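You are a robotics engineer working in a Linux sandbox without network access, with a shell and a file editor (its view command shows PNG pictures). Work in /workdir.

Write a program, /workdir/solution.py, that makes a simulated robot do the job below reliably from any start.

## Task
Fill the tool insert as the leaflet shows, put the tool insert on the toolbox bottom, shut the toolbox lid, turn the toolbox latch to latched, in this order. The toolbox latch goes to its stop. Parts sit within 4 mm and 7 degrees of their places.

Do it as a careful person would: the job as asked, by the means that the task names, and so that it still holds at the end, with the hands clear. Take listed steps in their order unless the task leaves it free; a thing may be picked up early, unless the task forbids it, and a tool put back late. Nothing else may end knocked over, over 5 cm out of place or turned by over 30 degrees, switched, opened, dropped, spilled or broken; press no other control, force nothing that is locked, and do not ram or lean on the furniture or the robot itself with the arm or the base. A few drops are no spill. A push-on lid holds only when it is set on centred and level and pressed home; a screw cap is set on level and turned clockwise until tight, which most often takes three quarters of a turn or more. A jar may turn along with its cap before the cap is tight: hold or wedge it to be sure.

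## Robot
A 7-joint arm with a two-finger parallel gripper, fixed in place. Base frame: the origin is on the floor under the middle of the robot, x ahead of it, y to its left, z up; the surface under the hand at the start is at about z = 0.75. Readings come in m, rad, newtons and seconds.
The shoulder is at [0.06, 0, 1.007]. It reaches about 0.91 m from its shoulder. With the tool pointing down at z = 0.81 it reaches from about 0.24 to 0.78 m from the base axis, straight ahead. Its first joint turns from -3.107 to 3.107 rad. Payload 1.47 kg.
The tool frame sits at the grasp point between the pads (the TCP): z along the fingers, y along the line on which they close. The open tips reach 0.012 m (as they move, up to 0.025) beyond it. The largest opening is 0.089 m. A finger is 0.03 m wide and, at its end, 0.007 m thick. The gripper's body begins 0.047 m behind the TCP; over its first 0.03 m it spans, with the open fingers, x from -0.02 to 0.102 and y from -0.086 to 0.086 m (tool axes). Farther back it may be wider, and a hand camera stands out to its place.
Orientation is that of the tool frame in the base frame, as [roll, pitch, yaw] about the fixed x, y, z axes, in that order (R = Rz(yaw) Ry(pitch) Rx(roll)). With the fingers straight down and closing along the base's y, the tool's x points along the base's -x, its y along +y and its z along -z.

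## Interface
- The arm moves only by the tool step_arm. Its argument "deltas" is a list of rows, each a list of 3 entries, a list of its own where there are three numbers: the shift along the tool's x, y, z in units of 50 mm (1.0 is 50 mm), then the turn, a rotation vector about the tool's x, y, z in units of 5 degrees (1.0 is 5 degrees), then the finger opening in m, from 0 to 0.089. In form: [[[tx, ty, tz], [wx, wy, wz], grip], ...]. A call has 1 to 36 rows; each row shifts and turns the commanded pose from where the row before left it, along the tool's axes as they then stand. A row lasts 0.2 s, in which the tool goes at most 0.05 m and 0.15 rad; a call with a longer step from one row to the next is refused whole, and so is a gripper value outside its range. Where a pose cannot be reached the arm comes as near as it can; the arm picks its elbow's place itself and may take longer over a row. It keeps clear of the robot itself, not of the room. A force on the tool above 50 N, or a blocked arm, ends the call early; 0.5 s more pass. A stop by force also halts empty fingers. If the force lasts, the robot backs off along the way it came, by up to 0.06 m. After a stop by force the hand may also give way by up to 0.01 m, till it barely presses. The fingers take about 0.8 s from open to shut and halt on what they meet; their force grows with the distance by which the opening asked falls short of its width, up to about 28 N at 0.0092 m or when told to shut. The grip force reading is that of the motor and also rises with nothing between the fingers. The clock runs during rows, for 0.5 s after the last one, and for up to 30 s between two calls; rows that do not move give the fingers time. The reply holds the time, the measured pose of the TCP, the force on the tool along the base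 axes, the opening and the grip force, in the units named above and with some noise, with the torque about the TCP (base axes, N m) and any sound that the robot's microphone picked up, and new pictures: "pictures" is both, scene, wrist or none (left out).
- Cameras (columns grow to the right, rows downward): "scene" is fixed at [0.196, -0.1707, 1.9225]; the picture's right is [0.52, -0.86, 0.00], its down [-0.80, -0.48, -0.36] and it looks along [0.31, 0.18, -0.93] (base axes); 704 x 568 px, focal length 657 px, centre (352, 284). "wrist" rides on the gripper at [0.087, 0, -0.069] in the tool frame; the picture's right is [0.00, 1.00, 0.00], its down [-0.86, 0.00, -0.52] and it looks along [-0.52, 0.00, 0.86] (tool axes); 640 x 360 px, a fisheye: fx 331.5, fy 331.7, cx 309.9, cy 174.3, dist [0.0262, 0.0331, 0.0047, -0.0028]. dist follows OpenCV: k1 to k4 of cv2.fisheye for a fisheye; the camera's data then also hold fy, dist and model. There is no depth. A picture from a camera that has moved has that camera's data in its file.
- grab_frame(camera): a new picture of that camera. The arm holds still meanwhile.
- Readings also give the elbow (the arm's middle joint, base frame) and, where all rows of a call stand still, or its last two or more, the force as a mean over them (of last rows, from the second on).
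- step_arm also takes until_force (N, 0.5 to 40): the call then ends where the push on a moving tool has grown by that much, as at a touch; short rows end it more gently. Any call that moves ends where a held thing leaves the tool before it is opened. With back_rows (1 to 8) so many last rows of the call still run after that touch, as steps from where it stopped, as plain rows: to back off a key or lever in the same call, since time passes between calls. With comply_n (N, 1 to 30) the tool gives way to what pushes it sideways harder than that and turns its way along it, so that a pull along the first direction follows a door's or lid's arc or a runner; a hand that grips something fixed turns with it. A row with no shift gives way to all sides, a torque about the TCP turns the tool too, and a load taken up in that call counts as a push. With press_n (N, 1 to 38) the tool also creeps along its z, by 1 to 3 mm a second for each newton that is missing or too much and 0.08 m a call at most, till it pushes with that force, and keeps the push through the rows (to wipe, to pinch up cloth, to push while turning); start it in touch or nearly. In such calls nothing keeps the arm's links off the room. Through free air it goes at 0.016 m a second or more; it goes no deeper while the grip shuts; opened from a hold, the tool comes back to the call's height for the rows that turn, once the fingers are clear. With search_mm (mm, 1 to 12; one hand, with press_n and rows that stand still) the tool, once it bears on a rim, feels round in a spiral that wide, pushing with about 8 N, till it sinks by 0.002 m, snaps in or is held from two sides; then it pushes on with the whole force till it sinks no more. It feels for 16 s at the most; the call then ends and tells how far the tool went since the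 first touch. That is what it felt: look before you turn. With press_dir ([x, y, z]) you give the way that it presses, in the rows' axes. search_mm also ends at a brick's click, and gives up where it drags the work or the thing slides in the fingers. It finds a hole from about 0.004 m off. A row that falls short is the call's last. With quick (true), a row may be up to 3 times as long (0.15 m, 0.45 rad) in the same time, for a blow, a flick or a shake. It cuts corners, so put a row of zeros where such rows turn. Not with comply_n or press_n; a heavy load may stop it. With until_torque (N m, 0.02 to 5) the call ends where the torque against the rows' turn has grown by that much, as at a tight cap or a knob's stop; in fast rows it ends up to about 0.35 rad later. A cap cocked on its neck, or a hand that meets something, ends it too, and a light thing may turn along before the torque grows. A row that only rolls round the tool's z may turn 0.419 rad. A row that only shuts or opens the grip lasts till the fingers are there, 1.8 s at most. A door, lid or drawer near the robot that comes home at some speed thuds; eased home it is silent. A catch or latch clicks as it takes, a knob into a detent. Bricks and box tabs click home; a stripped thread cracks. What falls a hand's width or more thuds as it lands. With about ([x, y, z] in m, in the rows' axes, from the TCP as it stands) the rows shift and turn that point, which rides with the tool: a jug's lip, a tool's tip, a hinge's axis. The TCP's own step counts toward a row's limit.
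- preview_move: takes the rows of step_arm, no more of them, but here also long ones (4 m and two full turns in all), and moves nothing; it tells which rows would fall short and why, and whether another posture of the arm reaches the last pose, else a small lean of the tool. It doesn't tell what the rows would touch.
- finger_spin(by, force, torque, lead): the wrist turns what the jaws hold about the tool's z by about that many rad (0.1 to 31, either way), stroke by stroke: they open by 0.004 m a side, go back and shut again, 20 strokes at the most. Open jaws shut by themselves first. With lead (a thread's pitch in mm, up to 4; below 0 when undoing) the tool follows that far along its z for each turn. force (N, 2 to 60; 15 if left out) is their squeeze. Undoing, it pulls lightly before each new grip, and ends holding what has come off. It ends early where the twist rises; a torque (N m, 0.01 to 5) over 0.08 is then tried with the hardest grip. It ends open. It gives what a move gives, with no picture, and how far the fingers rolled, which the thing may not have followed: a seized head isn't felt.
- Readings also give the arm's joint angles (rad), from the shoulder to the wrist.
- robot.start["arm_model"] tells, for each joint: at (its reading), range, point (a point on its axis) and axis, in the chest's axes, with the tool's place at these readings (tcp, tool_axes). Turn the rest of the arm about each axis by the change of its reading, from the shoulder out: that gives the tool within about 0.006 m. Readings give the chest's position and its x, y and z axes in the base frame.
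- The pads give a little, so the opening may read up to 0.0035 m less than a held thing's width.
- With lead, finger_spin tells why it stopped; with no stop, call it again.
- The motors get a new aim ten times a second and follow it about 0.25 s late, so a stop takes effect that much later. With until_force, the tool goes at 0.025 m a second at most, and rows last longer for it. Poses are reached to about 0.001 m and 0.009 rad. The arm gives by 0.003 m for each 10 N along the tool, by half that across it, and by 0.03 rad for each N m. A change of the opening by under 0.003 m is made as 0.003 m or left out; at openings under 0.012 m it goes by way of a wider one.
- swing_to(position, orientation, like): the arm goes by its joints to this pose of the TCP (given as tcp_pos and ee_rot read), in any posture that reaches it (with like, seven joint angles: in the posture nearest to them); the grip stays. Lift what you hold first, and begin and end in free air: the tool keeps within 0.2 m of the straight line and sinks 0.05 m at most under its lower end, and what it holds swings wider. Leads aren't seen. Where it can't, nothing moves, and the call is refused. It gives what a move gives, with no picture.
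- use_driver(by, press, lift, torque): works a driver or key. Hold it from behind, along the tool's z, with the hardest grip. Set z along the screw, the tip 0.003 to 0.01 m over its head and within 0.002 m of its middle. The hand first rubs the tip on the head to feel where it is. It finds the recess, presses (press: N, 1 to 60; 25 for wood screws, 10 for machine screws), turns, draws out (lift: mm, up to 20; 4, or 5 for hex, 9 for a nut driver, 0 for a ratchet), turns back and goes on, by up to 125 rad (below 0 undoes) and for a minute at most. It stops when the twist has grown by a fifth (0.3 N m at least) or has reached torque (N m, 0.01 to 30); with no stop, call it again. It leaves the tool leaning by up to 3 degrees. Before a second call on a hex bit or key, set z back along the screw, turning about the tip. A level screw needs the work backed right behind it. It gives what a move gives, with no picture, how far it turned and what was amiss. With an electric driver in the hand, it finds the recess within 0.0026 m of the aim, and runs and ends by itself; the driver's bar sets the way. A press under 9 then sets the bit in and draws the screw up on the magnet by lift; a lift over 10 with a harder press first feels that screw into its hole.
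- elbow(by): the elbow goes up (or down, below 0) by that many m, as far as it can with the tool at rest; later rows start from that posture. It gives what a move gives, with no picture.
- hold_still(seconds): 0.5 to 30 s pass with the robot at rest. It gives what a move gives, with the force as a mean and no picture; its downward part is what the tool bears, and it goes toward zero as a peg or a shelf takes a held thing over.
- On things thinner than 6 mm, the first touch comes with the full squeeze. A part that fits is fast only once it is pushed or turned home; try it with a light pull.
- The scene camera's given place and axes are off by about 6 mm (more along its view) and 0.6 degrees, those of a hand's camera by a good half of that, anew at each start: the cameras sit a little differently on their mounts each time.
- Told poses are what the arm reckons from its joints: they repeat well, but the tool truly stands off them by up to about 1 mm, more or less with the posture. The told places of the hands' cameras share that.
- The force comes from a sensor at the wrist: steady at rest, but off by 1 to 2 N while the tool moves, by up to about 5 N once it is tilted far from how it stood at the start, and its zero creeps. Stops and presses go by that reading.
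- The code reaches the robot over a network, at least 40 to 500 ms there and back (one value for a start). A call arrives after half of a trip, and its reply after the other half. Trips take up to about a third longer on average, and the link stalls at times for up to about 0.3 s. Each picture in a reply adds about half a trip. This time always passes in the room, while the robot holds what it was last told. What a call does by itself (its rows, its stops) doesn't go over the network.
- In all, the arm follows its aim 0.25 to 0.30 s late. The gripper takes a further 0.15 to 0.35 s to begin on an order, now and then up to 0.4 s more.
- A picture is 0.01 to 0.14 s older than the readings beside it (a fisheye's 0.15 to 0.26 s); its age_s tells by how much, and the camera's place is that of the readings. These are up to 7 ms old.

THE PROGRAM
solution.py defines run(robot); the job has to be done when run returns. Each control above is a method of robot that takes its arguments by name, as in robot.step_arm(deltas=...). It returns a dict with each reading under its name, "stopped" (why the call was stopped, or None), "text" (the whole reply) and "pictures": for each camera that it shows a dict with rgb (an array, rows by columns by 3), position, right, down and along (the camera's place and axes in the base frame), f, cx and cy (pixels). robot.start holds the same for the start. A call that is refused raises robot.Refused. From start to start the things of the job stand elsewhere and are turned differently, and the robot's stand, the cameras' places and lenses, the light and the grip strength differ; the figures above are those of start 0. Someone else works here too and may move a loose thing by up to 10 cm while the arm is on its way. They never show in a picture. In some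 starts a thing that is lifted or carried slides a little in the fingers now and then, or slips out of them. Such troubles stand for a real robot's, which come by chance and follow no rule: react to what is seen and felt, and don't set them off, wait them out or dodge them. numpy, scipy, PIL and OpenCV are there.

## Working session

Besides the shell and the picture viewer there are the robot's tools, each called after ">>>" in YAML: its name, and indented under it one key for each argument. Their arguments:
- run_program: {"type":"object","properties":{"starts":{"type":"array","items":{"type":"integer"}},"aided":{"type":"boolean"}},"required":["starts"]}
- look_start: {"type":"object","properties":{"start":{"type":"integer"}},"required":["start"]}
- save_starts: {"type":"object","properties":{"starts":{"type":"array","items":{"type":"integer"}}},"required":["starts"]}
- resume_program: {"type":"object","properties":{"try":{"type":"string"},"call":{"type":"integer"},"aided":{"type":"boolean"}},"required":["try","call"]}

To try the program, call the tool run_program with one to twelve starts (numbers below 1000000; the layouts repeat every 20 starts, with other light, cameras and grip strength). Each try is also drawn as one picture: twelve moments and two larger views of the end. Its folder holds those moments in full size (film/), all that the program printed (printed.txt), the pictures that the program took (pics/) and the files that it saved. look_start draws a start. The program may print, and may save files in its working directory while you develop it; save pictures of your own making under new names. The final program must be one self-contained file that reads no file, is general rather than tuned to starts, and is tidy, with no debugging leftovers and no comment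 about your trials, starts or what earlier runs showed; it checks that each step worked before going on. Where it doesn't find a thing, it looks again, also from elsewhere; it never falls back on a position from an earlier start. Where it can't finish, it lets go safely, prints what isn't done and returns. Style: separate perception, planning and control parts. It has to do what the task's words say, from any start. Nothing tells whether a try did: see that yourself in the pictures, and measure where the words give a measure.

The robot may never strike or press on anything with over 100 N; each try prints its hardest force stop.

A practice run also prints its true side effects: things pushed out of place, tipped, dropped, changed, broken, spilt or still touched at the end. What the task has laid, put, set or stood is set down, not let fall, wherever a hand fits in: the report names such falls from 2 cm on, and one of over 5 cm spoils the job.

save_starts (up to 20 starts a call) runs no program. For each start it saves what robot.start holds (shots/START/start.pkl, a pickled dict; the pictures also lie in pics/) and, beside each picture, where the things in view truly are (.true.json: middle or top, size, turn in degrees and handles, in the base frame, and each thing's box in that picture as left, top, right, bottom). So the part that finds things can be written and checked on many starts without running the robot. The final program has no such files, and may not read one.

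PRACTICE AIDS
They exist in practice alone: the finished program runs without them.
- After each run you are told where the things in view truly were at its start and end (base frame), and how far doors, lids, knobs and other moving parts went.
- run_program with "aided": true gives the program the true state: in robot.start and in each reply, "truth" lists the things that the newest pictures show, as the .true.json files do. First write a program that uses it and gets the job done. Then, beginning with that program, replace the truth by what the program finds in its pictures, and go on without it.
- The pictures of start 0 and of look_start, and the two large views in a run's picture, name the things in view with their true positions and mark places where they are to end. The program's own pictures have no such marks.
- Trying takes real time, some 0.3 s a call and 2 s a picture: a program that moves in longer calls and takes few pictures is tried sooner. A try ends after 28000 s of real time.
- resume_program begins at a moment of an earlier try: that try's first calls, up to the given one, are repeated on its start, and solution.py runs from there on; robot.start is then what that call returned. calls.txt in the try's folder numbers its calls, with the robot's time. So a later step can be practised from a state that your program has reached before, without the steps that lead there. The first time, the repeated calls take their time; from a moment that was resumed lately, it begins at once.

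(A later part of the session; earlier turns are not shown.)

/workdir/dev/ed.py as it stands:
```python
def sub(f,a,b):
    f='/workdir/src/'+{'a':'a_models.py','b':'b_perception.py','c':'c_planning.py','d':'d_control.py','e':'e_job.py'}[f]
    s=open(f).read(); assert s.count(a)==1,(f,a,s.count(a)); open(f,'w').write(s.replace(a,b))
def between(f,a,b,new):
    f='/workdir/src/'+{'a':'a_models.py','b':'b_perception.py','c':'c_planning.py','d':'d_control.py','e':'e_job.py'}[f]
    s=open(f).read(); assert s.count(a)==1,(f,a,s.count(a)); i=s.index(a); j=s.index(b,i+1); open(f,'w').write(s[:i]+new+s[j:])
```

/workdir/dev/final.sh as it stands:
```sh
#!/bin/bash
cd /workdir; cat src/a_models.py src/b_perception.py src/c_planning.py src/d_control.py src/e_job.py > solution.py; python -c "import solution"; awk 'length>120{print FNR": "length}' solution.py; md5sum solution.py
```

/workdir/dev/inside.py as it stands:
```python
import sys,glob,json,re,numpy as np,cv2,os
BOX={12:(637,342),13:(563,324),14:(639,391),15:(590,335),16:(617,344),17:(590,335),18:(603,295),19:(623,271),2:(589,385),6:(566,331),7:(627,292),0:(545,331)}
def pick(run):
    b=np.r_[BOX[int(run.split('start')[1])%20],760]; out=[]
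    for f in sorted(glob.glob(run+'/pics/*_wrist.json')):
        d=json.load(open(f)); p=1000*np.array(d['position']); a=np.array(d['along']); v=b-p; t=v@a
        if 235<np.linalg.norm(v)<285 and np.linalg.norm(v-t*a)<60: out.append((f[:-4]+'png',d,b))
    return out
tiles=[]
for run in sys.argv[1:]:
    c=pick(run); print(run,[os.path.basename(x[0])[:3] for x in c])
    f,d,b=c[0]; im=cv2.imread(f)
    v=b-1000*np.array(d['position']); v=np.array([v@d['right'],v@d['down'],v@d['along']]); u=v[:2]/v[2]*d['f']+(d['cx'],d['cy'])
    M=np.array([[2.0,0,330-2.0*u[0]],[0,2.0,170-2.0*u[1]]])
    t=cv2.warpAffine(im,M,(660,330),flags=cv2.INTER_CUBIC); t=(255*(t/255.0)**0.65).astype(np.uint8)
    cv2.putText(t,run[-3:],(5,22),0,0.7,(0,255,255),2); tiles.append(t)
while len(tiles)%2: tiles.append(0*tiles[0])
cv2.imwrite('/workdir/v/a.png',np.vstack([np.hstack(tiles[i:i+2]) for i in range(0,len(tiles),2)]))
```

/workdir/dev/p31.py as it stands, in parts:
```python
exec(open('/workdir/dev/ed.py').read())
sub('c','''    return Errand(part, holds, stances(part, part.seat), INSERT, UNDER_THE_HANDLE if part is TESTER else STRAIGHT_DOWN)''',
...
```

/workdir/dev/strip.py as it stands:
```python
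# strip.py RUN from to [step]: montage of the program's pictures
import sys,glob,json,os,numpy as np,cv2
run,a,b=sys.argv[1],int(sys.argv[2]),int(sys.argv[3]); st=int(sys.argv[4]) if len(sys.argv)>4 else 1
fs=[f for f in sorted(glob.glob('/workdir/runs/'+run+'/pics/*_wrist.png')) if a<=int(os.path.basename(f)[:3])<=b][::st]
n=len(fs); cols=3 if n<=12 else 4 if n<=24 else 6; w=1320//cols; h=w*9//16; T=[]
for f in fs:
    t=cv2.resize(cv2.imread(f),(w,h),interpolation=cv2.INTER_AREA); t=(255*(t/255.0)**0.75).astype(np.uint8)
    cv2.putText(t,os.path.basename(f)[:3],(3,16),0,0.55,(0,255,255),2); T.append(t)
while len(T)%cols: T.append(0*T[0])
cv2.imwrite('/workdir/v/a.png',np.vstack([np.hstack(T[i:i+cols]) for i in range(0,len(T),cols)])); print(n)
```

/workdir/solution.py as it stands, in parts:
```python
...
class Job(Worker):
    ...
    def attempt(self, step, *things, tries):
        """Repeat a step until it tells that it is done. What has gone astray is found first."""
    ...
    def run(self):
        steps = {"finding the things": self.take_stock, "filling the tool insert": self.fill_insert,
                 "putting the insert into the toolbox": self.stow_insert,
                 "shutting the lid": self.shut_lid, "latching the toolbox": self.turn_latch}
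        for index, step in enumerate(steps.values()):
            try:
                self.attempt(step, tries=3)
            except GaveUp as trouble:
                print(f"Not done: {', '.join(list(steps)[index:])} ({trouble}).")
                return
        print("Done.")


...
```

```bash
cd /workdir; cat > /tmp/e.py <<'EOF'
exec(open('/workdir/dev/ed.py').read())
sub('e','''                self.attempt(step, tries=3)
''','''                self.attempt(step, tries=4)
''')
EOF
python /tmp/e.py; rm -rf src_038; cp -r src src_038; dev/final.sh; cp solution.py dev/final_038.py; diff dev/final_036.py solution.py
```

```text
f256e0dd525f284985e0a4c38c8be4ad  solution.py
835c835
<     def fit_among(turns, slides):
---
>     def fit_among(turns, slides, sideways=(0,)):
837c837
<         guess = best_aligned(thing, poses, np.outer(slides, pads[:3, 2]), [view], known)
---
>         guess = best_aligned(thing, poses, lattice(sideways, [0], slides) @ pads[:3, :3].T, [view], known)
845c845,846
<         rival = fit_among(lattice((-3, -1.5, 0, 1.5, 3), np.arange(-12, 13, 2), [0]), np.arange(0, 28, 0.7))
---
>         turns = lattice((-3, -1.5, 0, 1.5, 3), np.arange(-12, 13, 2), [0])
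>         rival = fit_among(turns, np.arange(0, 28, 0.7), sideways=(-4, -2, 0, 2, 4))
1830a1832,1833
>         if len(visible_outline(thing, pose, view, known)) < 25:
>             return
1832c1835
<         if fit is None and showing(thing, pose, [view], known):
---
>         if fit is None:
1835c1838
<         if fit and (fit.support[0] > clear or apart(pose, fit.pose)[0] < 1.2):
---
>         if fit.support[0] > clear or apart(pose, fit.pose)[0] < 1.2:
2181c2184
<                 self.attempt(step, tries=3)
---
>                 self.attempt(step, tries=4)
```

>>> run_program:
  starts: [221,223,224,225,228,229,230,231,234,239,242,246]

```text
start 221: the program ran to its end; ended at 1117 s after 415 calls; force stops 0; side effects: none; picture: runs/038_start221/film.png
truly, at the start (base frame, m): tool insert middle [0.536, 0.012, 0.782], turned -178.0 degrees; big cross-head screwdriver middle [0.523, -0.176, 0.76], turned -62.0 degrees; mains tester screwdriver middle [0.656, -0.22, 0.756], turned -82.0 degrees; slim flat screwdriver middle [0.566, -0.32, 0.755], turned 44.0 degrees; slim cross-head screwdriver middle [0.546, -0.402, 0.755], turned 54.0 degrees; red wrench socket middle [0.732, 0.046, 0.771], turned 34.0 degrees; yellow wrench socket middle [0.763, 0.054, 0.771], turned -146.0 degrees; green wrench socket middle [0.748, 0.009, 0.771], turned -90.0 degrees; white wrench socket middle [0.692, 0.009, 0.771], turned -90.0 degrees; purple wrench socket middle [0.719, 0.094, 0.771], turned 119.0 degrees; pink wrench socket middle [0.692, 0.055, 0.771], turned -90.0 degrees; toolbox bottom top [0.608, 0.371, 0.754], turned -79.0 degrees; toolbox lid middle [0.751, 0.4, 0.897], turned to 120.0 degrees (shut 0.0, open 120.0); toolbox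 latch middle [0.543, 0.358, 0.81], turned to 160.0 degrees (shut 0.0, open 160.0); right tray link middle [0.685, 0.254, 0.851], turned to 120.0 degrees (shut 0.0, open 120.0)
truly, at the end (base frame, m): toolbox lid middle [0.619, 0.376, 0.871], turned to -0.0 degrees (shut 0.0, open 120.0); toolbox latch middle [0.54, 0.36, 0.846], turned to -0.0 degrees (shut 0.0, open 160.0); toolbox handle middle [0.648, 0.382, 0.88], turned to -0.0 degrees (shut 0.0, open 90.0); toolbox middle [0.616, 0.376, 0.797], turned -79.0 degrees
truly, parts that move: toolbox lid turns from 0 (shut) to 120 (open) degrees: 120 at the start, -0 to 120 on the way, -0 at the end; toolbox latch turns from 0 (shut) to 160 (open) degrees: 160 at the start, -0 to 160 on the way, -0 at the end; right tray link turns from 0 (shut) to 120 (open) degrees: 120 at the start, 120 to 120 on the way, 120 at the end; toolbox tray turns from 0 (shut) to 120 (open) degrees: 120 at the start, -0 to 120 on the way, -0 at the end; tester flag label turns from 0 (shut) to 170 (open) degrees: 4 at the start, -11.5 to 4.1 on the way, -11.1 at the end; left tray link turns from 0 (shut) to 120 (open) degrees: 120 at the start, -0 to 120 on the way, -0 at the end; toolbox handle turns from 0 (shut) to 90 (open) degrees: -0 at the start, -0 to -0 on the way, -0 at the end
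Setback: the big cross-head screwdriver can't be put in its place as it is held
Setback: the big cross-head screwdriver can't be put in its place as it is held
Setback: the big cross-head screwdriver can't be put in its place as it is held
Done.

start 223: the program ran to its end; ended at 1630 s after 598 calls; force stops 0; side effects: none; picture: runs/038_start223/film.png
truly, at the start (base frame, m): tool insert middle [0.483, 0.042, 0.782], turned -57.0 degrees; big cross-head screwdriver middle [0.461, -0.176, 0.76], turned -68.0 degrees; mains tester screwdriver middle [0.545, -0.186, 0.756], turned -84.0 degrees; slim flat screwdriver middle [0.45, -0.41, 0.755], turned 95.0 degrees; slim cross-head screwdriver middle [0.611, -0.429, 0.755], turned 17.0 degrees; red wrench socket middle [0.698, 0.005, 0.771], turned -90.0 degrees; yellow wrench socket middle [0.642, 0.051, 0.771], turned -90.0 degrees; green wrench socket middle [0.667, -0.004, 0.771], turned -146.0 degrees; white wrench socket middle [0.655, -0.042, 0.771], turned -169.0 degrees; purple wrench socket middle [0.693, 0.036, 0.771], turned -134.0 degrees; pink wrench socket middle [0.627, 0.012, 0.771], turned -157.0 degrees; toolbox bottom top [0.551, 0.337, 0.754], turned -74.0 degrees; toolbox lid middle [0.691, 0.377, 0.897], turned to 120.0 degrees (shut 0.0, open 120.0); toolbox latch middle [0.487, 0.319, 0.81], turned to 160.0 degrees (shut 0.0, open 160.0); tester flag label middle [0.527, -0.206, 0.754], turned to 4.0 degrees (shut 0.0, open 170.0)
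truly, at the end (base frame, m): toolbox lid middle [0.566, 0.34, 0.871], turned to -0.0 degrees (shut 0.0, open 120.0); toolbox latch middle [0.488, 0.318, 0.846], turned to -0.0 degrees (shut 0.0, open 160.0); toolbox handle middle [0.594, 0.348, 0.88], turned to -0.0 degrees (shut 0.0, open 90.0); toolbox middle [0.563, 0.339, 0.797], turned -74.0 degrees
truly, parts that move: toolbox lid turns from 0 (shut) to 120 (open) degrees: 120 at the start, -0 to 120 on the way, -0 at the end; toolbox latch turns from 0 (shut) to 160 (open) degrees: 160 at the start, -0 to 160 on the way, -0 at the end; tester flag label turns from 0 (shut) to 170 (open) degrees: 4 at the start, -8.4 to 4.1 on the way, -8 at the end; right tray link turns from 0 (shut) to 120 (open) degrees: 120 at the start, -0 to 120 on the way, -0 at the end; toolbox tray turns from 0 (shut) to 120 (open) degrees: 120 at the start, -0 to 120 on the way, -0 at the end; left tray link turns from 0 (shut) to 120 (open) degrees: 120 at the start, 120 to 120 on the way, 120 at the end; toolbox handle turns from 0 (shut) to 90 (open) degrees: -0 at the start, -0 to -0 on the way, -0 at the end
Setback: the purple socket slipped out of the fingers
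Setback: the purple socket slipped out of the fingers
Setback: the fingers have no room
Setback: the fingers have no room
Setback: the fingers have no room
Setback: the fingers have no room
Setback: the fingers have no room
Setback: the fingers have no room
Setback: the white socket slipped out of the fingers
Setback: the white socket slipped out of the fingers
Done.

start 224: the program ran to its end; ended at 1075 s after 371 calls; force stops 0; side effects: none; picture: runs/038_start224/film.png
truly, at the start (base frame, m): tool insert middle [0.484, -0.34, 0.782], turned -129.0 degrees; big cross-head screwdriver middle [0.28, -0.447, 0.76], turned -100.0 degrees; mains tester screwdriver middle [0.435, -0.524, 0.756], turned -133.0 degrees; slim flat screwdriver middle [0.321, -0.581, 0.755], turned 49.0 degrees; slim cross-head screwdriver middle [0.123, -0.643, 0.755], turned -34.0 degrees; red wrench socket middle [0.603, -0.455, 0.771], turned -135.0 degrees; yellow wrench socket middle [0.586, -0.37, 0.771], turned -71.0 degrees; green wrench socket middle [0.571, -0.487, 0.771], turned -135.0 degrees; white wrench socket middle [0.552, -0.463, 0.771], turned 27.0 degrees; purple wrench socket middle [0.586, -0.428, 0.771], turned 139.0 degrees; pink wrench socket middle [0.547, -0.404, 0.771], turned 140.0 degrees; toolbox bottom top [0.731, -0.155, 0.754], turned -136.0 degrees; toolbox lid middle [0.833, -0.26, 0.897], turned to 120.0 degrees (shut 0.0, open 120.0); toolbox latch middle [0.685, -0.108, 0.81], turned to 160.0 degrees (shut 0.0, open 160.0); right tray link middle [0.675, -0.284, 0.851], turned to 120.0 degrees (shut 0.0, open 120.0)
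truly, at the end (base frame, m): toolbox lid middle [0.742, -0.165, 0.871], turned to -0.0 degrees (shut 0.0, open 120.0); toolbox latch middle [0.686, -0.106, 0.846], turned to -0.0 degrees (shut 0.0, open 160.0); toolbox handle middle [0.762, -0.186, 0.88], turned to -0.0 degrees (shut 0.0, open 90.0); toolbox middle [0.74, -0.163, 0.797], turned -136.0 degrees
truly, parts that move: toolbox lid turns from 0 (shut) to 120 (open) degrees: 120 at the start, -0 to 120 on the way, -0 at the end; toolbox latch turns from 0 (shut) to 160 (open) degrees: 160 at the start, 0 to 160 on the way, -0 at the end; right tray link turns from 0 (shut) to 120 (open) degrees: 120 at the start, -0 to 120 on the way, -0 at the end; toolbox tray turns from 0 (shut) to 120 (open) degrees: 120 at the start, -0 to 120 on the way, -0 at the end; tester flag label turns from 0 (shut) to 170 (open) degrees: 4 at the start, -5.8 to 4.1 on the way, -5.4 at the end; left tray link turns from 0 (shut) to 120 (open) degrees: 120 at the start, -0 to 120 on the way, -0 at the end; toolbox handle turns from 0 (shut) to 90 (open) degrees: -0 at the start, -0 to -0 on the way, -0 at the end
Done.

start 225: the program ran to its end; ended at 1291 s after 509 calls; force stops 0; side effects: none; picture: runs/038_start225/film.png
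truly, at the start (base frame, m): tool insert middle [0.48, 0.031, 0.782], turned 5.0 degrees; big cross-head screwdriver middle [0.479, -0.205, 0.76], turned -80.0 degrees; mains tester screwdriver middle [0.62, -0.146, 0.756], turned -68.0 degrees; slim flat screwdriver middle [0.605, -0.352, 0.755], turned 45.0 degrees; slim cross-head screwdriver middle [0.537, -0.455, 0.755], turned 44.0 degrees; red wrench socket middle [0.698, 0.005, 0.771], turned -90.0 degrees; yellow wrench socket middle [0.657, 0.037, 0.771], turned -95.0 degrees; green wrench socket middle [0.698, -0.041, 0.771], turned -90.0 degrees; white wrench socket middle [0.642, -0.041, 0.771], turned -90.0 degrees; purple wrench socket middle [0.698, 0.051, 0.771], turned -90.0 degrees; pink wrench socket middle [0.642, 0.005, 0.771], turned -90.0 degrees; toolbox bottom top [0.565, 0.289, 0.754], turned -96.0 degrees; toolbox lid middle [0.71, 0.275, 0.897], turned to 120.0 degrees (shut 0.0, open 120.0); toolbox latch middle [0.499, 0.296, 0.81], turned to 160.0 degrees (shut 0.0, open 160.0); tester flag label middle [0.608, -0.17, 0.754], turned to 4.0 degrees (shut 0.0, open 170.0)
truly, at the end (base frame, m): toolbox lid middle [0.575, 0.286, 0.871], turned to -0.0 degrees (shut 0.0, open 120.0); toolbox latch middle [0.494, 0.294, 0.846], turned to -0.0 degrees (shut 0.0, open 160.0); toolbox handle middle [0.604, 0.283, 0.88], turned to -0.0 degrees (shut 0.0, open 90.0); toolbox middle [0.572, 0.286, 0.797], turned -96.0 degrees
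truly, parts that move: toolbox lid turns from 0 (shut) to 120 (open) degrees: 120 at the start, -0 to 120 on the way, -0 at the end; toolbox latch turns from 0 (shut) to 160 (open) degrees: 160 at the start, -0 to 160 on the way, -0 at the end; tester flag label turns from 0 (shut) to 170 (open) degrees: 4 at the start, -2.7 to 4.1 on the way, -2.3 at the end; toolbox tray turns from 0 (shut) to 120 (open) degrees: 120 at the start, -0 to 120 on the way, -0 at the end; right tray link turns from 0 (shut) to 120 (open) degrees: 120 at the start, -0 to 120 on the way, -0 at the end; left tray link turns from 0 (shut) to 120 (open) degrees: 120 at the start, -0 to 120 on the way, -0 at the end; toolbox handle turns from 0 (shut) to 90 (open) degrees: -0 at the start, -0 to -0 on the way, -0 at the end
Setback: the slim flat screwdriver can't be put in its place as it is held
Setback: the slim flat screwdriver can't be put in its place as it is held
Setback: the slim flat screwdriver can't be put in its place as it is held
Setback: the purple socket slipped out of the fingers
Done.

start 228: the program ran to its end; ended at 962 s after 365 calls; force stops 0; side effects: none; picture: runs/038_start228/film.png
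truly, at the start (base frame, m): tool insert middle [0.507, 0.008, 0.782], turned 70.0 degrees; big cross-head screwdriver middle [0.482, -0.221, 0.76], turned -68.0 degrees; mains tester screwdriver middle [0.618, -0.229, 0.756], turned -28.0 degrees; slim flat screwdriver middle [0.523, -0.358, 0.755], turned 173.0 degrees; slim cross-head screwdriver middle [0.515, -0.453, 0.755], turned 25.0 degrees; red wrench socket middle [0.717, -0.012, 0.771], turned 11.0 degrees; yellow wrench socket middle [0.672, 0.014, 0.771], turned 174.0 degrees; green wrench socket middle [0.63, 0.054, 0.771], turned -55.0 degrees; white wrench socket middle [0.642, -0.041, 0.771], turned -90.0 degrees; purple wrench socket middle [0.698, 0.051, 0.771], turned -90.0 degrees; pink wrench socket middle [0.642, 0.005, 0.771], turned -90.0 degrees; toolbox bottom top [0.548, 0.338, 0.754], turned -68.0 degrees; toolbox lid middle [0.683, 0.393, 0.897], turned to 120.0 degrees (shut 0.0, open 120.0); toolbox latch middle [0.487, 0.313, 0.81], turned to 160.0 degrees (shut 0.0, open 160.0); right tray link middle [0.647, 0.237, 0.851], turned to 120.0 degrees (shut 0.0, open 120.0)
truly, at the end (base frame, m): toolbox lid middle [0.563, 0.346, 0.871], turned to -0.0 degrees (shut 0.0, open 120.0); toolbox latch middle [0.487, 0.315, 0.846], turned to -0.0 degrees (shut 0.0, open 160.0); toolbox handle middle [0.589, 0.357, 0.88], turned to -0.0 degrees (shut 0.0, open 90.0); toolbox middle [0.56, 0.344, 0.797], turned -68.0 degrees; socket board middle [0.67, 0.005, 0.754], turned -90.0 degrees
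truly, parts that move: toolbox lid turns from 0 (shut) to 120 (open) degrees: 120 at the start, -0 to 120 on the way, -0 at the end; toolbox latch turns from 0 (shut) to 160 (open) degrees: 160 at the start, -0 to 160 on the way, -0 at the end; right tray link turns from 0 (shut) to 120 (open) degrees: 120 at the start, -0 to 120 on the way, -0 at the end; toolbox tray turns from 0 (shut) to 120 (open) degrees: 120 at the start, 0 to 120 on the way, -0 at the end; tester flag label turns from 0 (shut) to 170 (open) degrees: 4 at the start, -10.4 to 4.1 on the way, -10 at the end; left tray link turns from 0 (shut) to 120 (open) degrees: 120 at the start, 120 to 120 on the way, 120 at the end; toolbox handle turns from 0 (shut) to 90 (open) degrees: -0 at the start, -0 to -0 on the way, -0 at the end
Done.

start 229: the program ran to its end; ended at 1084 s after 381 calls; force stops 0; side effects: none; picture: runs/038_start229/film.png
truly, at the start (base frame, m): tool insert middle [0.578, -0.099, 0.782], turned -83.0 degrees; big cross-head screwdriver middle [0.538, -0.32, 0.76], turned -72.0 degrees; mains tester screwdriver middle [0.627, -0.327, 0.756], turned -76.0 degrees; slim flat screwdriver middle [0.587, -0.49, 0.755], turned 89.0 degrees; slim cross-head screwdriver middle [0.538, -0.539, 0.755], turned 71.0 degrees; red wrench socket middle [0.749, -0.086, 0.771], turned -116.0 degrees; yellow wrench socket middle [0.692, -0.049, 0.771], turned -90.0 degrees; green wrench socket middle [0.748, -0.141, 0.771], turned -90.0 degrees; white wrench socket middle [0.692, -0.141, 0.771], turned -90.0 degrees; purple wrench socket middle [0.748, -0.049, 0.771], turned -90.0 degrees; pink wrench socket middle [0.692, -0.095, 0.771], turned -90.0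 degrees; toolbox bottom top [0.633, 0.23, 0.754], turned -118.0 degrees; toolbox lid middle [0.761, 0.16, 0.897], turned to 120.0 degrees (shut 0.0, open 120.0); toolbox latch middle [0.574, 0.261, 0.81], turned to 160.0 degrees (shut 0.0, open 160.0); right tray link middle [0.617, 0.09, 0.851], turned to 120.0 degrees (shut 0.0, open 120.0)
truly, at the end (base frame, m): toolbox lid middle [0.643, 0.222, 0.871], turned to -0.0 degrees (shut 0.0, open 120.0); toolbox latch middle [0.571, 0.26, 0.846], turned to -0.0 degrees (shut 0.0, open 160.0); toolbox handle middle [0.668, 0.209, 0.88], turned to -0.0 degrees (shut 0.0, open 90.0); toolbox middle [0.64, 0.224, 0.797], turned -118.0 degrees
truly, parts that move: toolbox lid turns from 0 (shut) to 120 (open) degrees: 120 at the start, -0 to 120 on the way, -0 at the end; toolbox latch turns from 0 (shut) to 160 (open) degrees: 160 at the start, -0 to 160 on the way, -0 at the end; right tray link turns from 0 (shut) to 120 (open) degrees: 120 at the start, -0 to 120 on the way, -0 at the end; toolbox tray turns from 0 (shut) to 120 (open) degrees: 120 at the start, -0 to 120 on the way, -0 at the end; tester flag label turns from 0 (shut) to 170 (open) degrees: 4 at the start, -7.6 to 4.1 on the way, -7.1 at the end; toolbox handle turns from 0 (shut) to 90 (open) degrees: 0.1 at the start, -0 to 0.1 on the way, -0 at the end; left tray link turns from 0 (shut) to 120 (open) degrees: 120 at the start, -0 to 120 on the way, -0 at the end
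Done.

start 230: the program ran to its end; ended at 1000 s after 366 calls; force stops 0; side effects: none; picture: runs/038_start230/film.png
truly, at the start (base frame, m): tool insert middle [0.577, -0.005, 0.782], turned -100.0 degrees; big cross-head screwdriver middle [0.501, -0.235, 0.76], turned -103.0 degrees; mains tester screwdriver middle [0.659, -0.266, 0.756], turned -40.0 degrees; slim flat screwdriver middle [0.633, -0.424, 0.755], turned 92.0 degrees; slim cross-head screwdriver middle [0.573, -0.522, 0.755], turned 13.0 degrees; red wrench socket middle [0.732, -0.055, 0.771], turned -55.0 degrees; yellow wrench socket middle [0.672, -0.008, 0.771], turned -118.0 degrees; green wrench socket middle [0.719, -0.015, 0.771], turned 6.0 degrees; white wrench socket middle [0.766, -0.056, 0.771], turned 16.0 degrees; purple wrench socket middle [0.748, 0.001, 0.771], turned -90.0 degrees; pink wrench socket middle [0.692, -0.045, 0.771], turned -90.0 degrees; toolbox bottom top [0.63, 0.291, 0.754], turned -99.0 degrees; toolbox lid middle [0.775, 0.269, 0.897], turned to 120.0 degrees (shut 0.0, open 120.0); toolbox latch middle [0.565, 0.301, 0.81], turned to 160.0 degrees (shut 0.0, open 160.0); right tray link middle [0.663, 0.154, 0.851], turned to 120.0 degrees (shut 0.0, open 120.0)
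truly, at the end (base frame, m): toolbox lid middle [0.645, 0.292, 0.871], turned to -0.0 degrees (shut 0.0, open 120.0); toolbox latch middle [0.564, 0.305, 0.846], turned to -0.0 degrees (shut 0.0, open 160.0); toolbox handle middle [0.674, 0.288, 0.88], turned to -0.0 degrees (shut 0.0, open 90.0); toolbox middle [0.642, 0.293, 0.797], turned -99.0 degrees
truly, parts that move: toolbox lid turns from 0 (shut) to 120 (open) degrees: 120 at the start, -0 to 120 on the way, -0 at the end; toolbox latch turns from 0 (shut) to 160 (open) degrees: 160 at the start, -0 to 160 on the way, -0 at the end; right tray link turns from 0 (shut) to 120 (open) degrees: 120 at the start, 120 to 120 on the way, 120 at the end; toolbox tray turns from 0 (shut) to 120 (open) degrees: 120 at the start, -0 to 120 on the way, -0 at the end; tester flag label turns from 0 (shut) to 170 (open) degrees: 4 at the start, -5.4 to 4.1 on the way, -5 at the end; left tray link turns from 0 (shut) to 120 (open) degrees: 120 at the start, -0 to 120 on the way, -0 at the end; toolbox handle turns from 0 (shut) to 90 (open) degrees: -0 at the start, -0 to -0 on the way, -0 at the end
Done.

start 231: the program ran to its end; ended at 1101 s after 381 calls; force stops 0; side effects: none; picture: runs/038_start231/film.png
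truly, at the start (base frame, m): tool insert middle [0.525, 0.104, 0.782], turned -84.0 degrees; big cross-head screwdriver middle [0.464, -0.12, 0.76], turned -72.0 degrees; mains tester screwdriver middle [0.605, -0.099, 0.756], turned -32.0 degrees; slim flat screwdriver middle [0.611, -0.269, 0.755], turned 93.0 degrees; slim cross-head screwdriver middle [0.611, -0.386, 0.755], turned 12.0 degrees; red wrench socket middle [0.698, 0.105, 0.771], turned -90.0 degrees; yellow wrench socket middle [0.642, 0.151, 0.771], turned -90.0 degrees; green wrench socket middle [0.687, 0.07, 0.771], turned -72.0 degrees; white wrench socket middle [0.642, 0.059, 0.771], turned -90.0 degrees; purple wrench socket middle [0.698, 0.151, 0.771], turned -90.0 degrees; pink wrench socket middle [0.642, 0.105, 0.771], turned -90.0 degrees; toolbox bottom top [0.559, 0.421, 0.754], turned -114.0 degrees; toolbox lid middle [0.693, 0.363, 0.897], turned to 120.0 degrees (shut 0.0, open 120.0); toolbox latch middle [0.499, 0.448, 0.81], turned to 160.0 degrees (shut 0.0, open 160.0); right tray link middle [0.555, 0.281, 0.851], turned to 120.0 degrees (shut 0.0, open 120.0)
truly, at the end (base frame, m): toolbox lid middle [0.574, 0.42, 0.871], turned to -0.0 degrees (shut 0.0, open 120.0); toolbox latch middle [0.5, 0.453, 0.846], turned to -0.0 degrees (shut 0.0, open 160.0); toolbox handle middle [0.6, 0.408, 0.88], turned to -0.0 degrees (shut 0.0, open 90.0); toolbox middle [0.571, 0.421, 0.797], turned -114.0 degrees
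truly, parts that move: toolbox lid turns from 0 (shut) to 120 (open) degrees: 120 at the start, -0 to 120 on the way, -0 at the end; toolbox latch turns from 0 (shut) to 160 (open) degrees: 160 at the start, -0 to 160 on the way, -0 at the end; right tray link turns from 0 (shut) to 120 (open) degrees: 120 at the start, -0 to 120 on the way, -0 at the end; toolbox tray turns from 0 (shut) to 120 (open) degrees: 120 at the start, -0 to 120 on the way, -0 at the end; tester flag label turns from 0 (shut) to 170 (open) degrees: 4 at the start, -11.3 to 4.1 on the way, -10.9 at the end; toolbox handle turns from 0 (shut) to 90 (open) degrees: 0.1 at the start, -0 to 0.1 on the way, -0 at the end; left tray link turns from 0 (shut) to 120 (open) degrees: 120 at the start, -0 to 120 on the way, -0 at the end
Done.

start 234: the program ran to its end; ended at 969 s after 383 calls; force stops 0; side effects: none; picture: runs/038_start234/film.png
truly, at the start (base frame, m): tool insert middle [0.584, 0.093, 0.782], turned -87.0 degrees; big cross-head screwdriver middle [0.532, -0.142, 0.76], turned -73.0 degrees; mains tester screwdriver middle [0.656, -0.136, 0.756], turned -55.0 degrees; slim flat screwdriver middle [0.621, -0.27, 0.755], turned -157.0 degrees; slim cross-head screwdriver middle [0.542, -0.349, 0.755], turned 12.0 degrees; red wrench socket middle [0.729, 0.118, 0.771], turned -15.0 degrees; yellow wrench socket middle [0.699, 0.154, 0.771], turned -93.0 degrees; green wrench socket middle [0.751, 0.059, 0.771], turned -93.0 degrees; white wrench socket middle [0.695, 0.062, 0.771], turned -93.0 degrees; purple wrench socket middle [0.755, 0.151, 0.771], turned -93.0 degrees; pink wrench socket middle [0.697, 0.108, 0.771], turned -93.0 degrees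; toolbox lid middle [0.784, 0.373, 0.897], turned to 120.0 degrees (shut 0.0, open 120.0); toolbox latch middle [0.574, 0.399, 0.81], turned to 160.0 degrees (shut 0.0, open 160.0); right tray link middle [0.676, 0.255, 0.851], turned to 120.0 degrees (shut 0.0, open 120.0)
truly, at the end (base frame, m): toolbox lid middle [0.654, 0.387, 0.871], turned to -0.0 degrees (shut 0.0, open 120.0); toolbox latch middle [0.573, 0.397, 0.846], turned to -0.0 degrees (shut 0.0, open 160.0); toolbox handle middle [0.683, 0.383, 0.88], turned to -0.0 degrees (shut 0.0, open 90.0); toolbox middle [0.651, 0.387, 0.797], turned -97.0 degrees
truly, parts that move: toolbox lid turns from 0 (shut) to 120 (open) degrees: 120 at the start, -0 to 120 on the way, -0 at the end; toolbox latch turns from 0 (shut) to 160 (open) degrees: 160 at the start, -0 to 160 on the way, -0 at the end; right tray link turns from 0 (shut) to 120 (open) degrees: 120 at the start, -0 to 120 on the way, -0 at the end; toolbox tray turns from 0 (shut) to 120 (open) degrees: 120 at the start, -0 to 120 on the way, -0 at the end; tester flag label turns from 0 (shut) to 170 (open) degrees: 4 at the start, -5.5 to 4.1 on the way, -5.2 at the end; left tray link turns from 0 (shut) to 120 (open) degrees: 120 at the start, -0 to 120 on the way, -0 at the end; toolbox handle turns from 0 (shut) to 90 (open) degrees: -0 at the start, -0 to -0 on the way, -0 at the end
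Done.

start 239: the program ran to its end; ended at 1115 s after 422 calls; force stops 0; side effects: none; picture: runs/038_start239/film.png
truly, at the start (base frame, m): tool insert middle [0.585, -0.029, 0.782], turned -90.0 degrees; big cross-head screwdriver middle [0.517, -0.246, 0.76], turned -58.0 degrees; mains tester screwdriver middle [0.672, -0.228, 0.756], turned -67.0 degrees; slim flat screwdriver middle [0.654, -0.358, 0.755], turned -22.0 degrees; slim cross-head screwdriver middle [0.577, -0.507, 0.755], turned 2.0 degrees; red wrench socket middle [0.671, -0.083, 0.771], turned 169.0 degrees; yellow wrench socket middle [0.692, 0.001, 0.771], turned -90.0 degrees; green wrench socket middle [0.748, -0.091, 0.771], turned -90.0 degrees; white wrench socket middle [0.707, -0.083, 0.771], turned 32.0 degrees; purple wrench socket middle [0.748, 0.001, 0.771], turned -90.0 degrees; pink wrench socket middle [0.651, -0.046, 0.759], turned 89.0 degrees; toolbox bottom top [0.623, 0.271, 0.754], turned -99.0 degrees; toolbox lid middle [0.767, 0.247, 0.897], turned to 120.0 degrees (shut 0.0, open 120.0); toolbox latch middle [0.558, 0.281, 0.81], turned to 160.0 degrees (shut 0.0, open 160.0)
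truly, at the end (base frame, m): toolbox lid middle [0.638, 0.272, 0.871], turned to -0.0 degrees (shut 0.0, open 120.0); toolbox latch middle [0.557, 0.286, 0.846], turned to -0.0 degrees (shut 0.0, open 160.0); toolbox handle middle [0.666, 0.267, 0.88], turned to -0.0 degrees (shut 0.0, open 90.0); toolbox middle [0.635, 0.272, 0.797], turned -100.0 degrees
truly, parts that move: toolbox lid turns from 0 (shut) to 120 (open) degrees: 120 at the start, -0 to 120 on the way, -0 at the end; toolbox latch turns from 0 (shut) to 160 (open) degrees: 160 at the start, -0 to 160 on the way, -0 at the end; toolbox tray turns from 0 (shut) to 120 (open) degrees: 120 at the start, -0 to 120 on the way, -0 at the end; right tray link turns from 0 (shut) to 120 (open) degrees: 120 at the start, 120 to 120 on the way, 120 at the end; tester flag label turns from 0 (shut) to 170 (open) degrees: 4 at the start, -3.8 to 4.1 on the way, -3.4 at the end; left tray link turns from 0 (shut) to 120 (open) degrees: 120 at the start, -0 to 120 on the way, -0 at the end; toolbox handle turns from 0 (shut) to 90 (open) degrees: -0 at the start, -0 to -0 on the way, -0 at the end
Done.

start 242: the program ran to its end; ended at 1246 s after 462 calls; force stops 0; side effects: none; picture: runs/038_start242/film.png
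truly, at the start (base frame, m): tool insert middle [0.527, 0.045, 0.782], turned 90.0 degrees; big cross-head screwdriver middle [0.502, -0.182, 0.76], turned -93.0 degrees; mains tester screwdriver middle [0.574, -0.19, 0.756], turned -73.0 degrees; slim flat screwdriver middle [0.459, -0.279, 0.755], turned 94.0 degrees; slim cross-head screwdriver middle [0.585, -0.398, 0.755], turned 35.0 degrees; red wrench socket middle [0.698, 0.055, 0.771], turned -90.0 degrees; yellow wrench socket middle [0.656, 0.046, 0.771], turned -173.0 degrees; green wrench socket middle [0.719, 0.009, 0.771], turned 134.0 degrees; white wrench socket middle [0.623, 0.022, 0.771], turned -10.0 degrees; purple wrench socket middle [0.74, 0.102, 0.758], turned 91.0 degrees; pink wrench socket middle [0.673, 0.085, 0.771], turned 21.0 degrees; toolbox bottom top [0.589, 0.385, 0.754], turned -100.0 degrees; toolbox lid middle [0.732, 0.359, 0.897], turned to 120.0 degrees (shut 0.0, open 120.0); toolbox latch middle [0.524, 0.396, 0.81], turned to 160.0 degrees (shut 0.0, open 160.0)
truly, at the end (base frame, m): toolbox lid middle [0.603, 0.38, 0.871], turned to -0.0 degrees (shut 0.0, open 120.0); toolbox latch middle [0.522, 0.394, 0.846], turned to -0.0 degrees (shut 0.0, open 160.0); toolbox handle middle [0.631, 0.374, 0.88], turned to -0.0 degrees (shut 0.0, open 90.0); toolbox middle [0.599, 0.38, 0.797], turned -100.0 degrees
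truly, parts that move: toolbox lid turns from 0 (shut) to 120 (open) degrees: 120 at the start, -0 to 120 on the way, -0 at the end; toolbox latch turns from 0 (shut) to 160 (open) degrees: 160 at the start, -0 to 160 on the way, -0 at the end; right tray link turns from 0 (shut) to 120 (open) degrees: 120 at the start, 120 to 120 on the way, 120 at the end; toolbox tray turns from 0 (shut) to 120 (open) degrees: 120 at the start, -0 to 120 on the way, -0 at the end; tester flag label turns from 0 (shut) to 170 (open) degrees: 4 at the start, -4.1 to 4.1 on the way, -3.7 at the end; left tray link turns from 0 (shut) to 120 (open) degrees: 120 at the start, -0 to 120 on the way, -0 at the end; toolbox handle turns from 0 (shut) to 90 (open) degrees: -0 at the start, -0 to -0 on the way, -0 at the end
Setback: the views of the tool insert don't agree
Setback: the yellow socket slipped out of the fingers
Setback: the hand was stopped on its way
Done.

start 246: the program ran to its end; ended at 1024 s after 390 calls; force stops 0; side effects: none; picture: runs/038_start246/film.png
truly, at the start (base frame, m): tool insert middle [0.529, 0.008, 0.782], turned -83.0 degrees; big cross-head screwdriver middle [0.491, -0.21, 0.76], turned -78.0 degrees; mains tester screwdriver middle [0.619, -0.248, 0.756], turned -73.0 degrees; slim flat screwdriver middle [0.489, -0.421, 0.755], turned 45.0 degrees; slim cross-head screwdriver middle [0.631, -0.493, 0.755], turned 39.0 degrees; red wrench socket middle [0.698, 0.005, 0.771], turned -90.0 degrees; yellow wrench socket middle [0.642, 0.051, 0.771], turned -90.0 degrees; green wrench socket middle [0.698, -0.041, 0.771], turned -90.0 degrees; white wrench socket middle [0.631, -0.039, 0.771], turned -110.0 degrees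; purple wrench socket middle [0.698, 0.051, 0.771], turned -90.0 degrees; pink wrench socket middle [0.642, 0.005, 0.771], turned -90.0 degrees; toolbox bottom top [0.566, 0.331, 0.754], turned -63.0 degrees; toolbox lid middle [0.696, 0.398, 0.897], turned to 120.0 degrees (shut 0.0, open 120.0); toolbox latch middle [0.507, 0.301, 0.81], turned to 160.0 degrees (shut 0.0, open 160.0); left tray link middle [0.553, 0.471, 0.851], turned to 120.0 degrees (shut 0.0, open 120.0); toolbox tray middle [0.648, 0.378, 0.866], turned to 120.0 degrees (shut 0.0, open 120.0)
truly, at the end (base frame, m): toolbox lid middle [0.578, 0.334, 0.871], turned to -0.0 degrees (shut 0.0, open 120.0); toolbox latch middle [0.506, 0.296, 0.846], turned to -0.0 degrees (shut 0.0, open 160.0); toolbox handle middle [0.604, 0.347, 0.88], turned to -0.0 degrees (shut 0.0, open 90.0); toolbox middle [0.576, 0.332, 0.797], turned -62.0 degrees; socket board middle [0.67, 0.005, 0.754], turned -90.0 degrees
truly, parts that move: toolbox lid turns from 0 (shut) to 120 (open) degrees: 120 at the start, -0 to 120 on the way, -0 at the end; toolbox latch turns from 0 (shut) to 160 (open) degrees: 160 at the start, -0 to 160 on the way, -0 at the end; left tray link turns from 0 (shut) to 120 (open) degrees: 120 at the start, 120 to 120 on the way, 120 at the end; toolbox tray turns from 0 (shut) to 120 (open) degrees: 120 at the start, -0 to 120 on the way, -0 at the end; right tray link turns from 0 (shut) to 120 (open) degrees: 120 at the start, -0 to 120 on the way, -0 at the end; tester flag label turns from 0 (shut) to 170 (open) degrees: 4 at the start, -5.2 to 4.1 on the way, -4.8 at the end; toolbox handle turns from 0 (shut) to 90 (open) degrees: -0 at the start, -0 to -0 on the way,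 -0 at the end
Done.
```

```bash
cd /workdir; sed -i 's/0:(545,331)}/0:(545,331),1:(608,371),3:(551,337),4:(731,-155),5:(565,289),8:(548,338),9:(633,230),10:(630,291),11:(559,421)}/' dev/inside.py; python dev/inside.py runs/038_start22* 2>&1 | cut -c1-200 | tail -7; cp v/a.png v/b.png; python dev/inside.py runs/038_start2[34]* 2>&1 | cut -c1-200 | tail -7
```

```text
runs/038_start221 ['403', '454']
runs/038_start223 ['597', '644']
runs/038_start224 ['364', '413']
runs/038_start225 ['506', '553']
runs/038_start228 ['352', '401']
runs/038_start229 ['375', '421']
runs/038_start230 ['355', '403']
runs/038_start231 ['376', '421']
runs/038_start234 ['375', '422']
runs/038_start239 ['412', '460']
runs/038_start242 ['456', '502']
runs/038_start246 ['376', '427']
```

View /workdir/v/b.png

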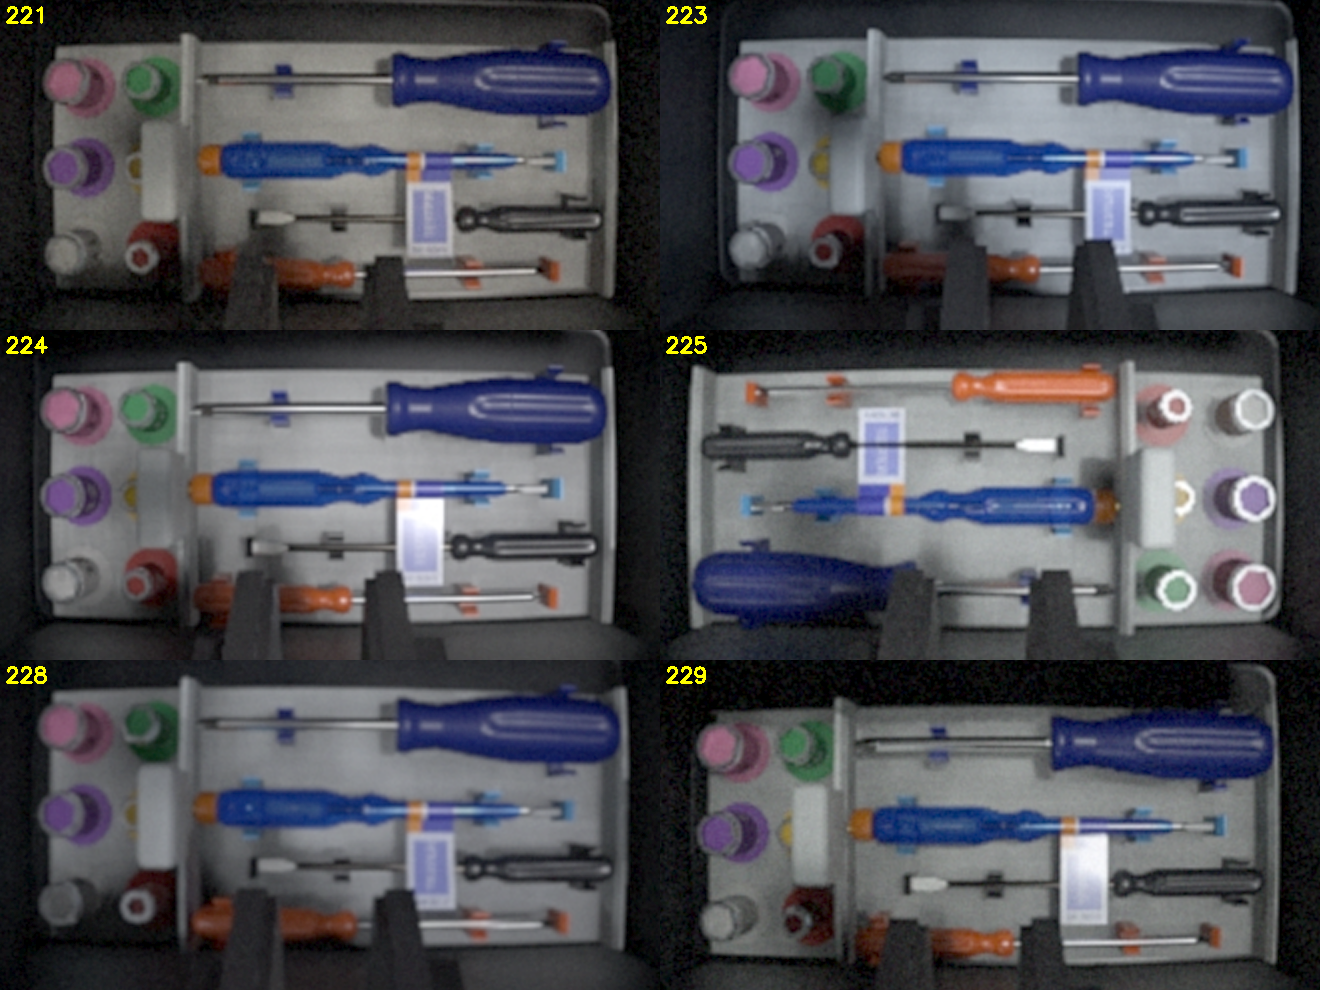

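View /workdir/v/a.png

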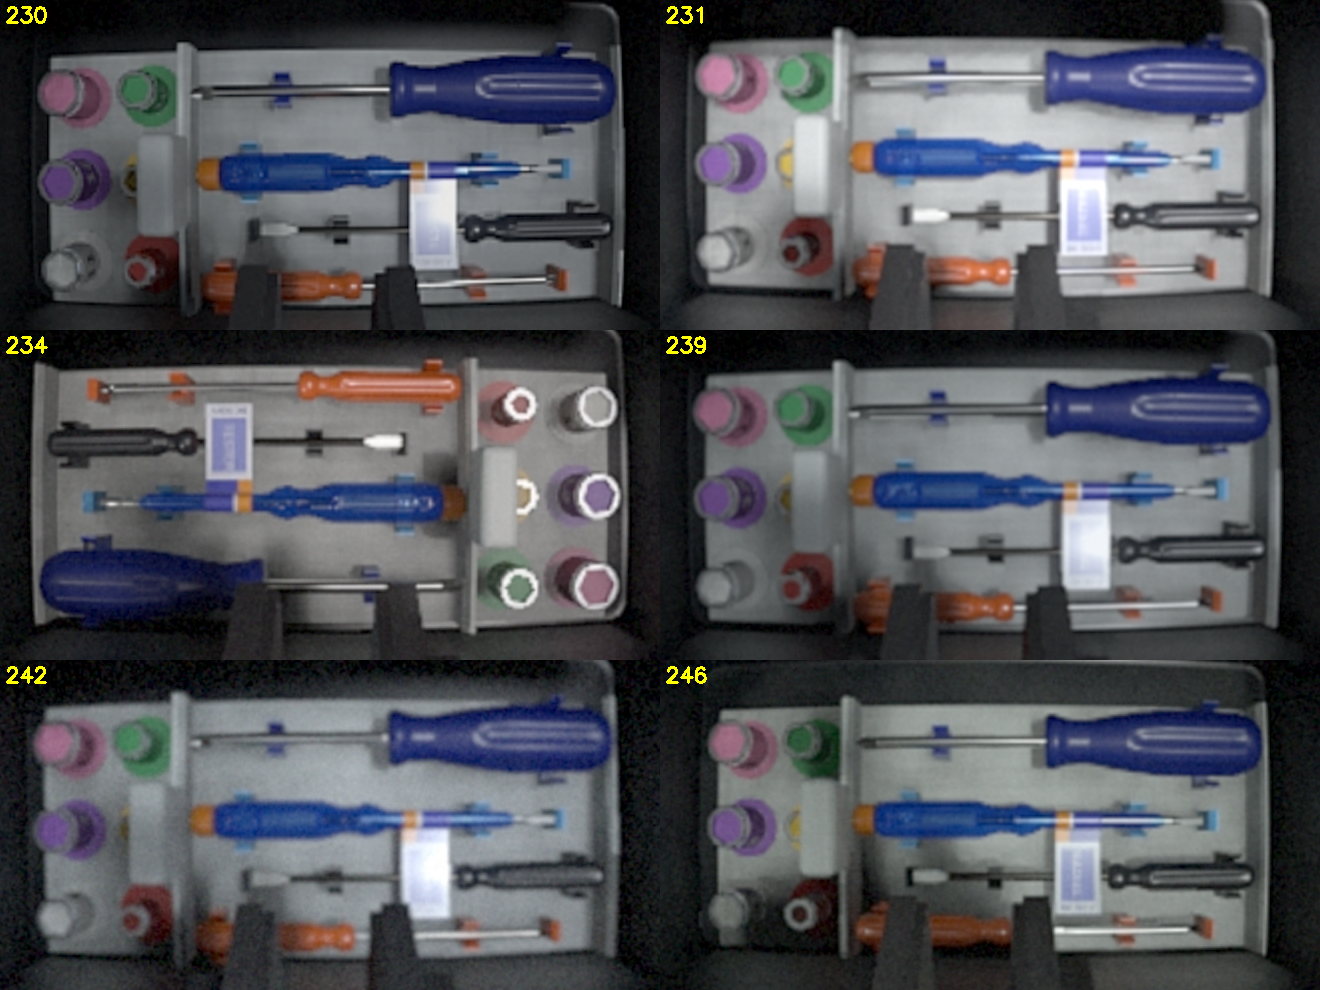

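```bash
cd /workdir; python dev/strip.py 038_start225 440 512; cp v/a.png v/b.png; python dev/strip.py 038_start223 262 450
```

```text
25
50
```

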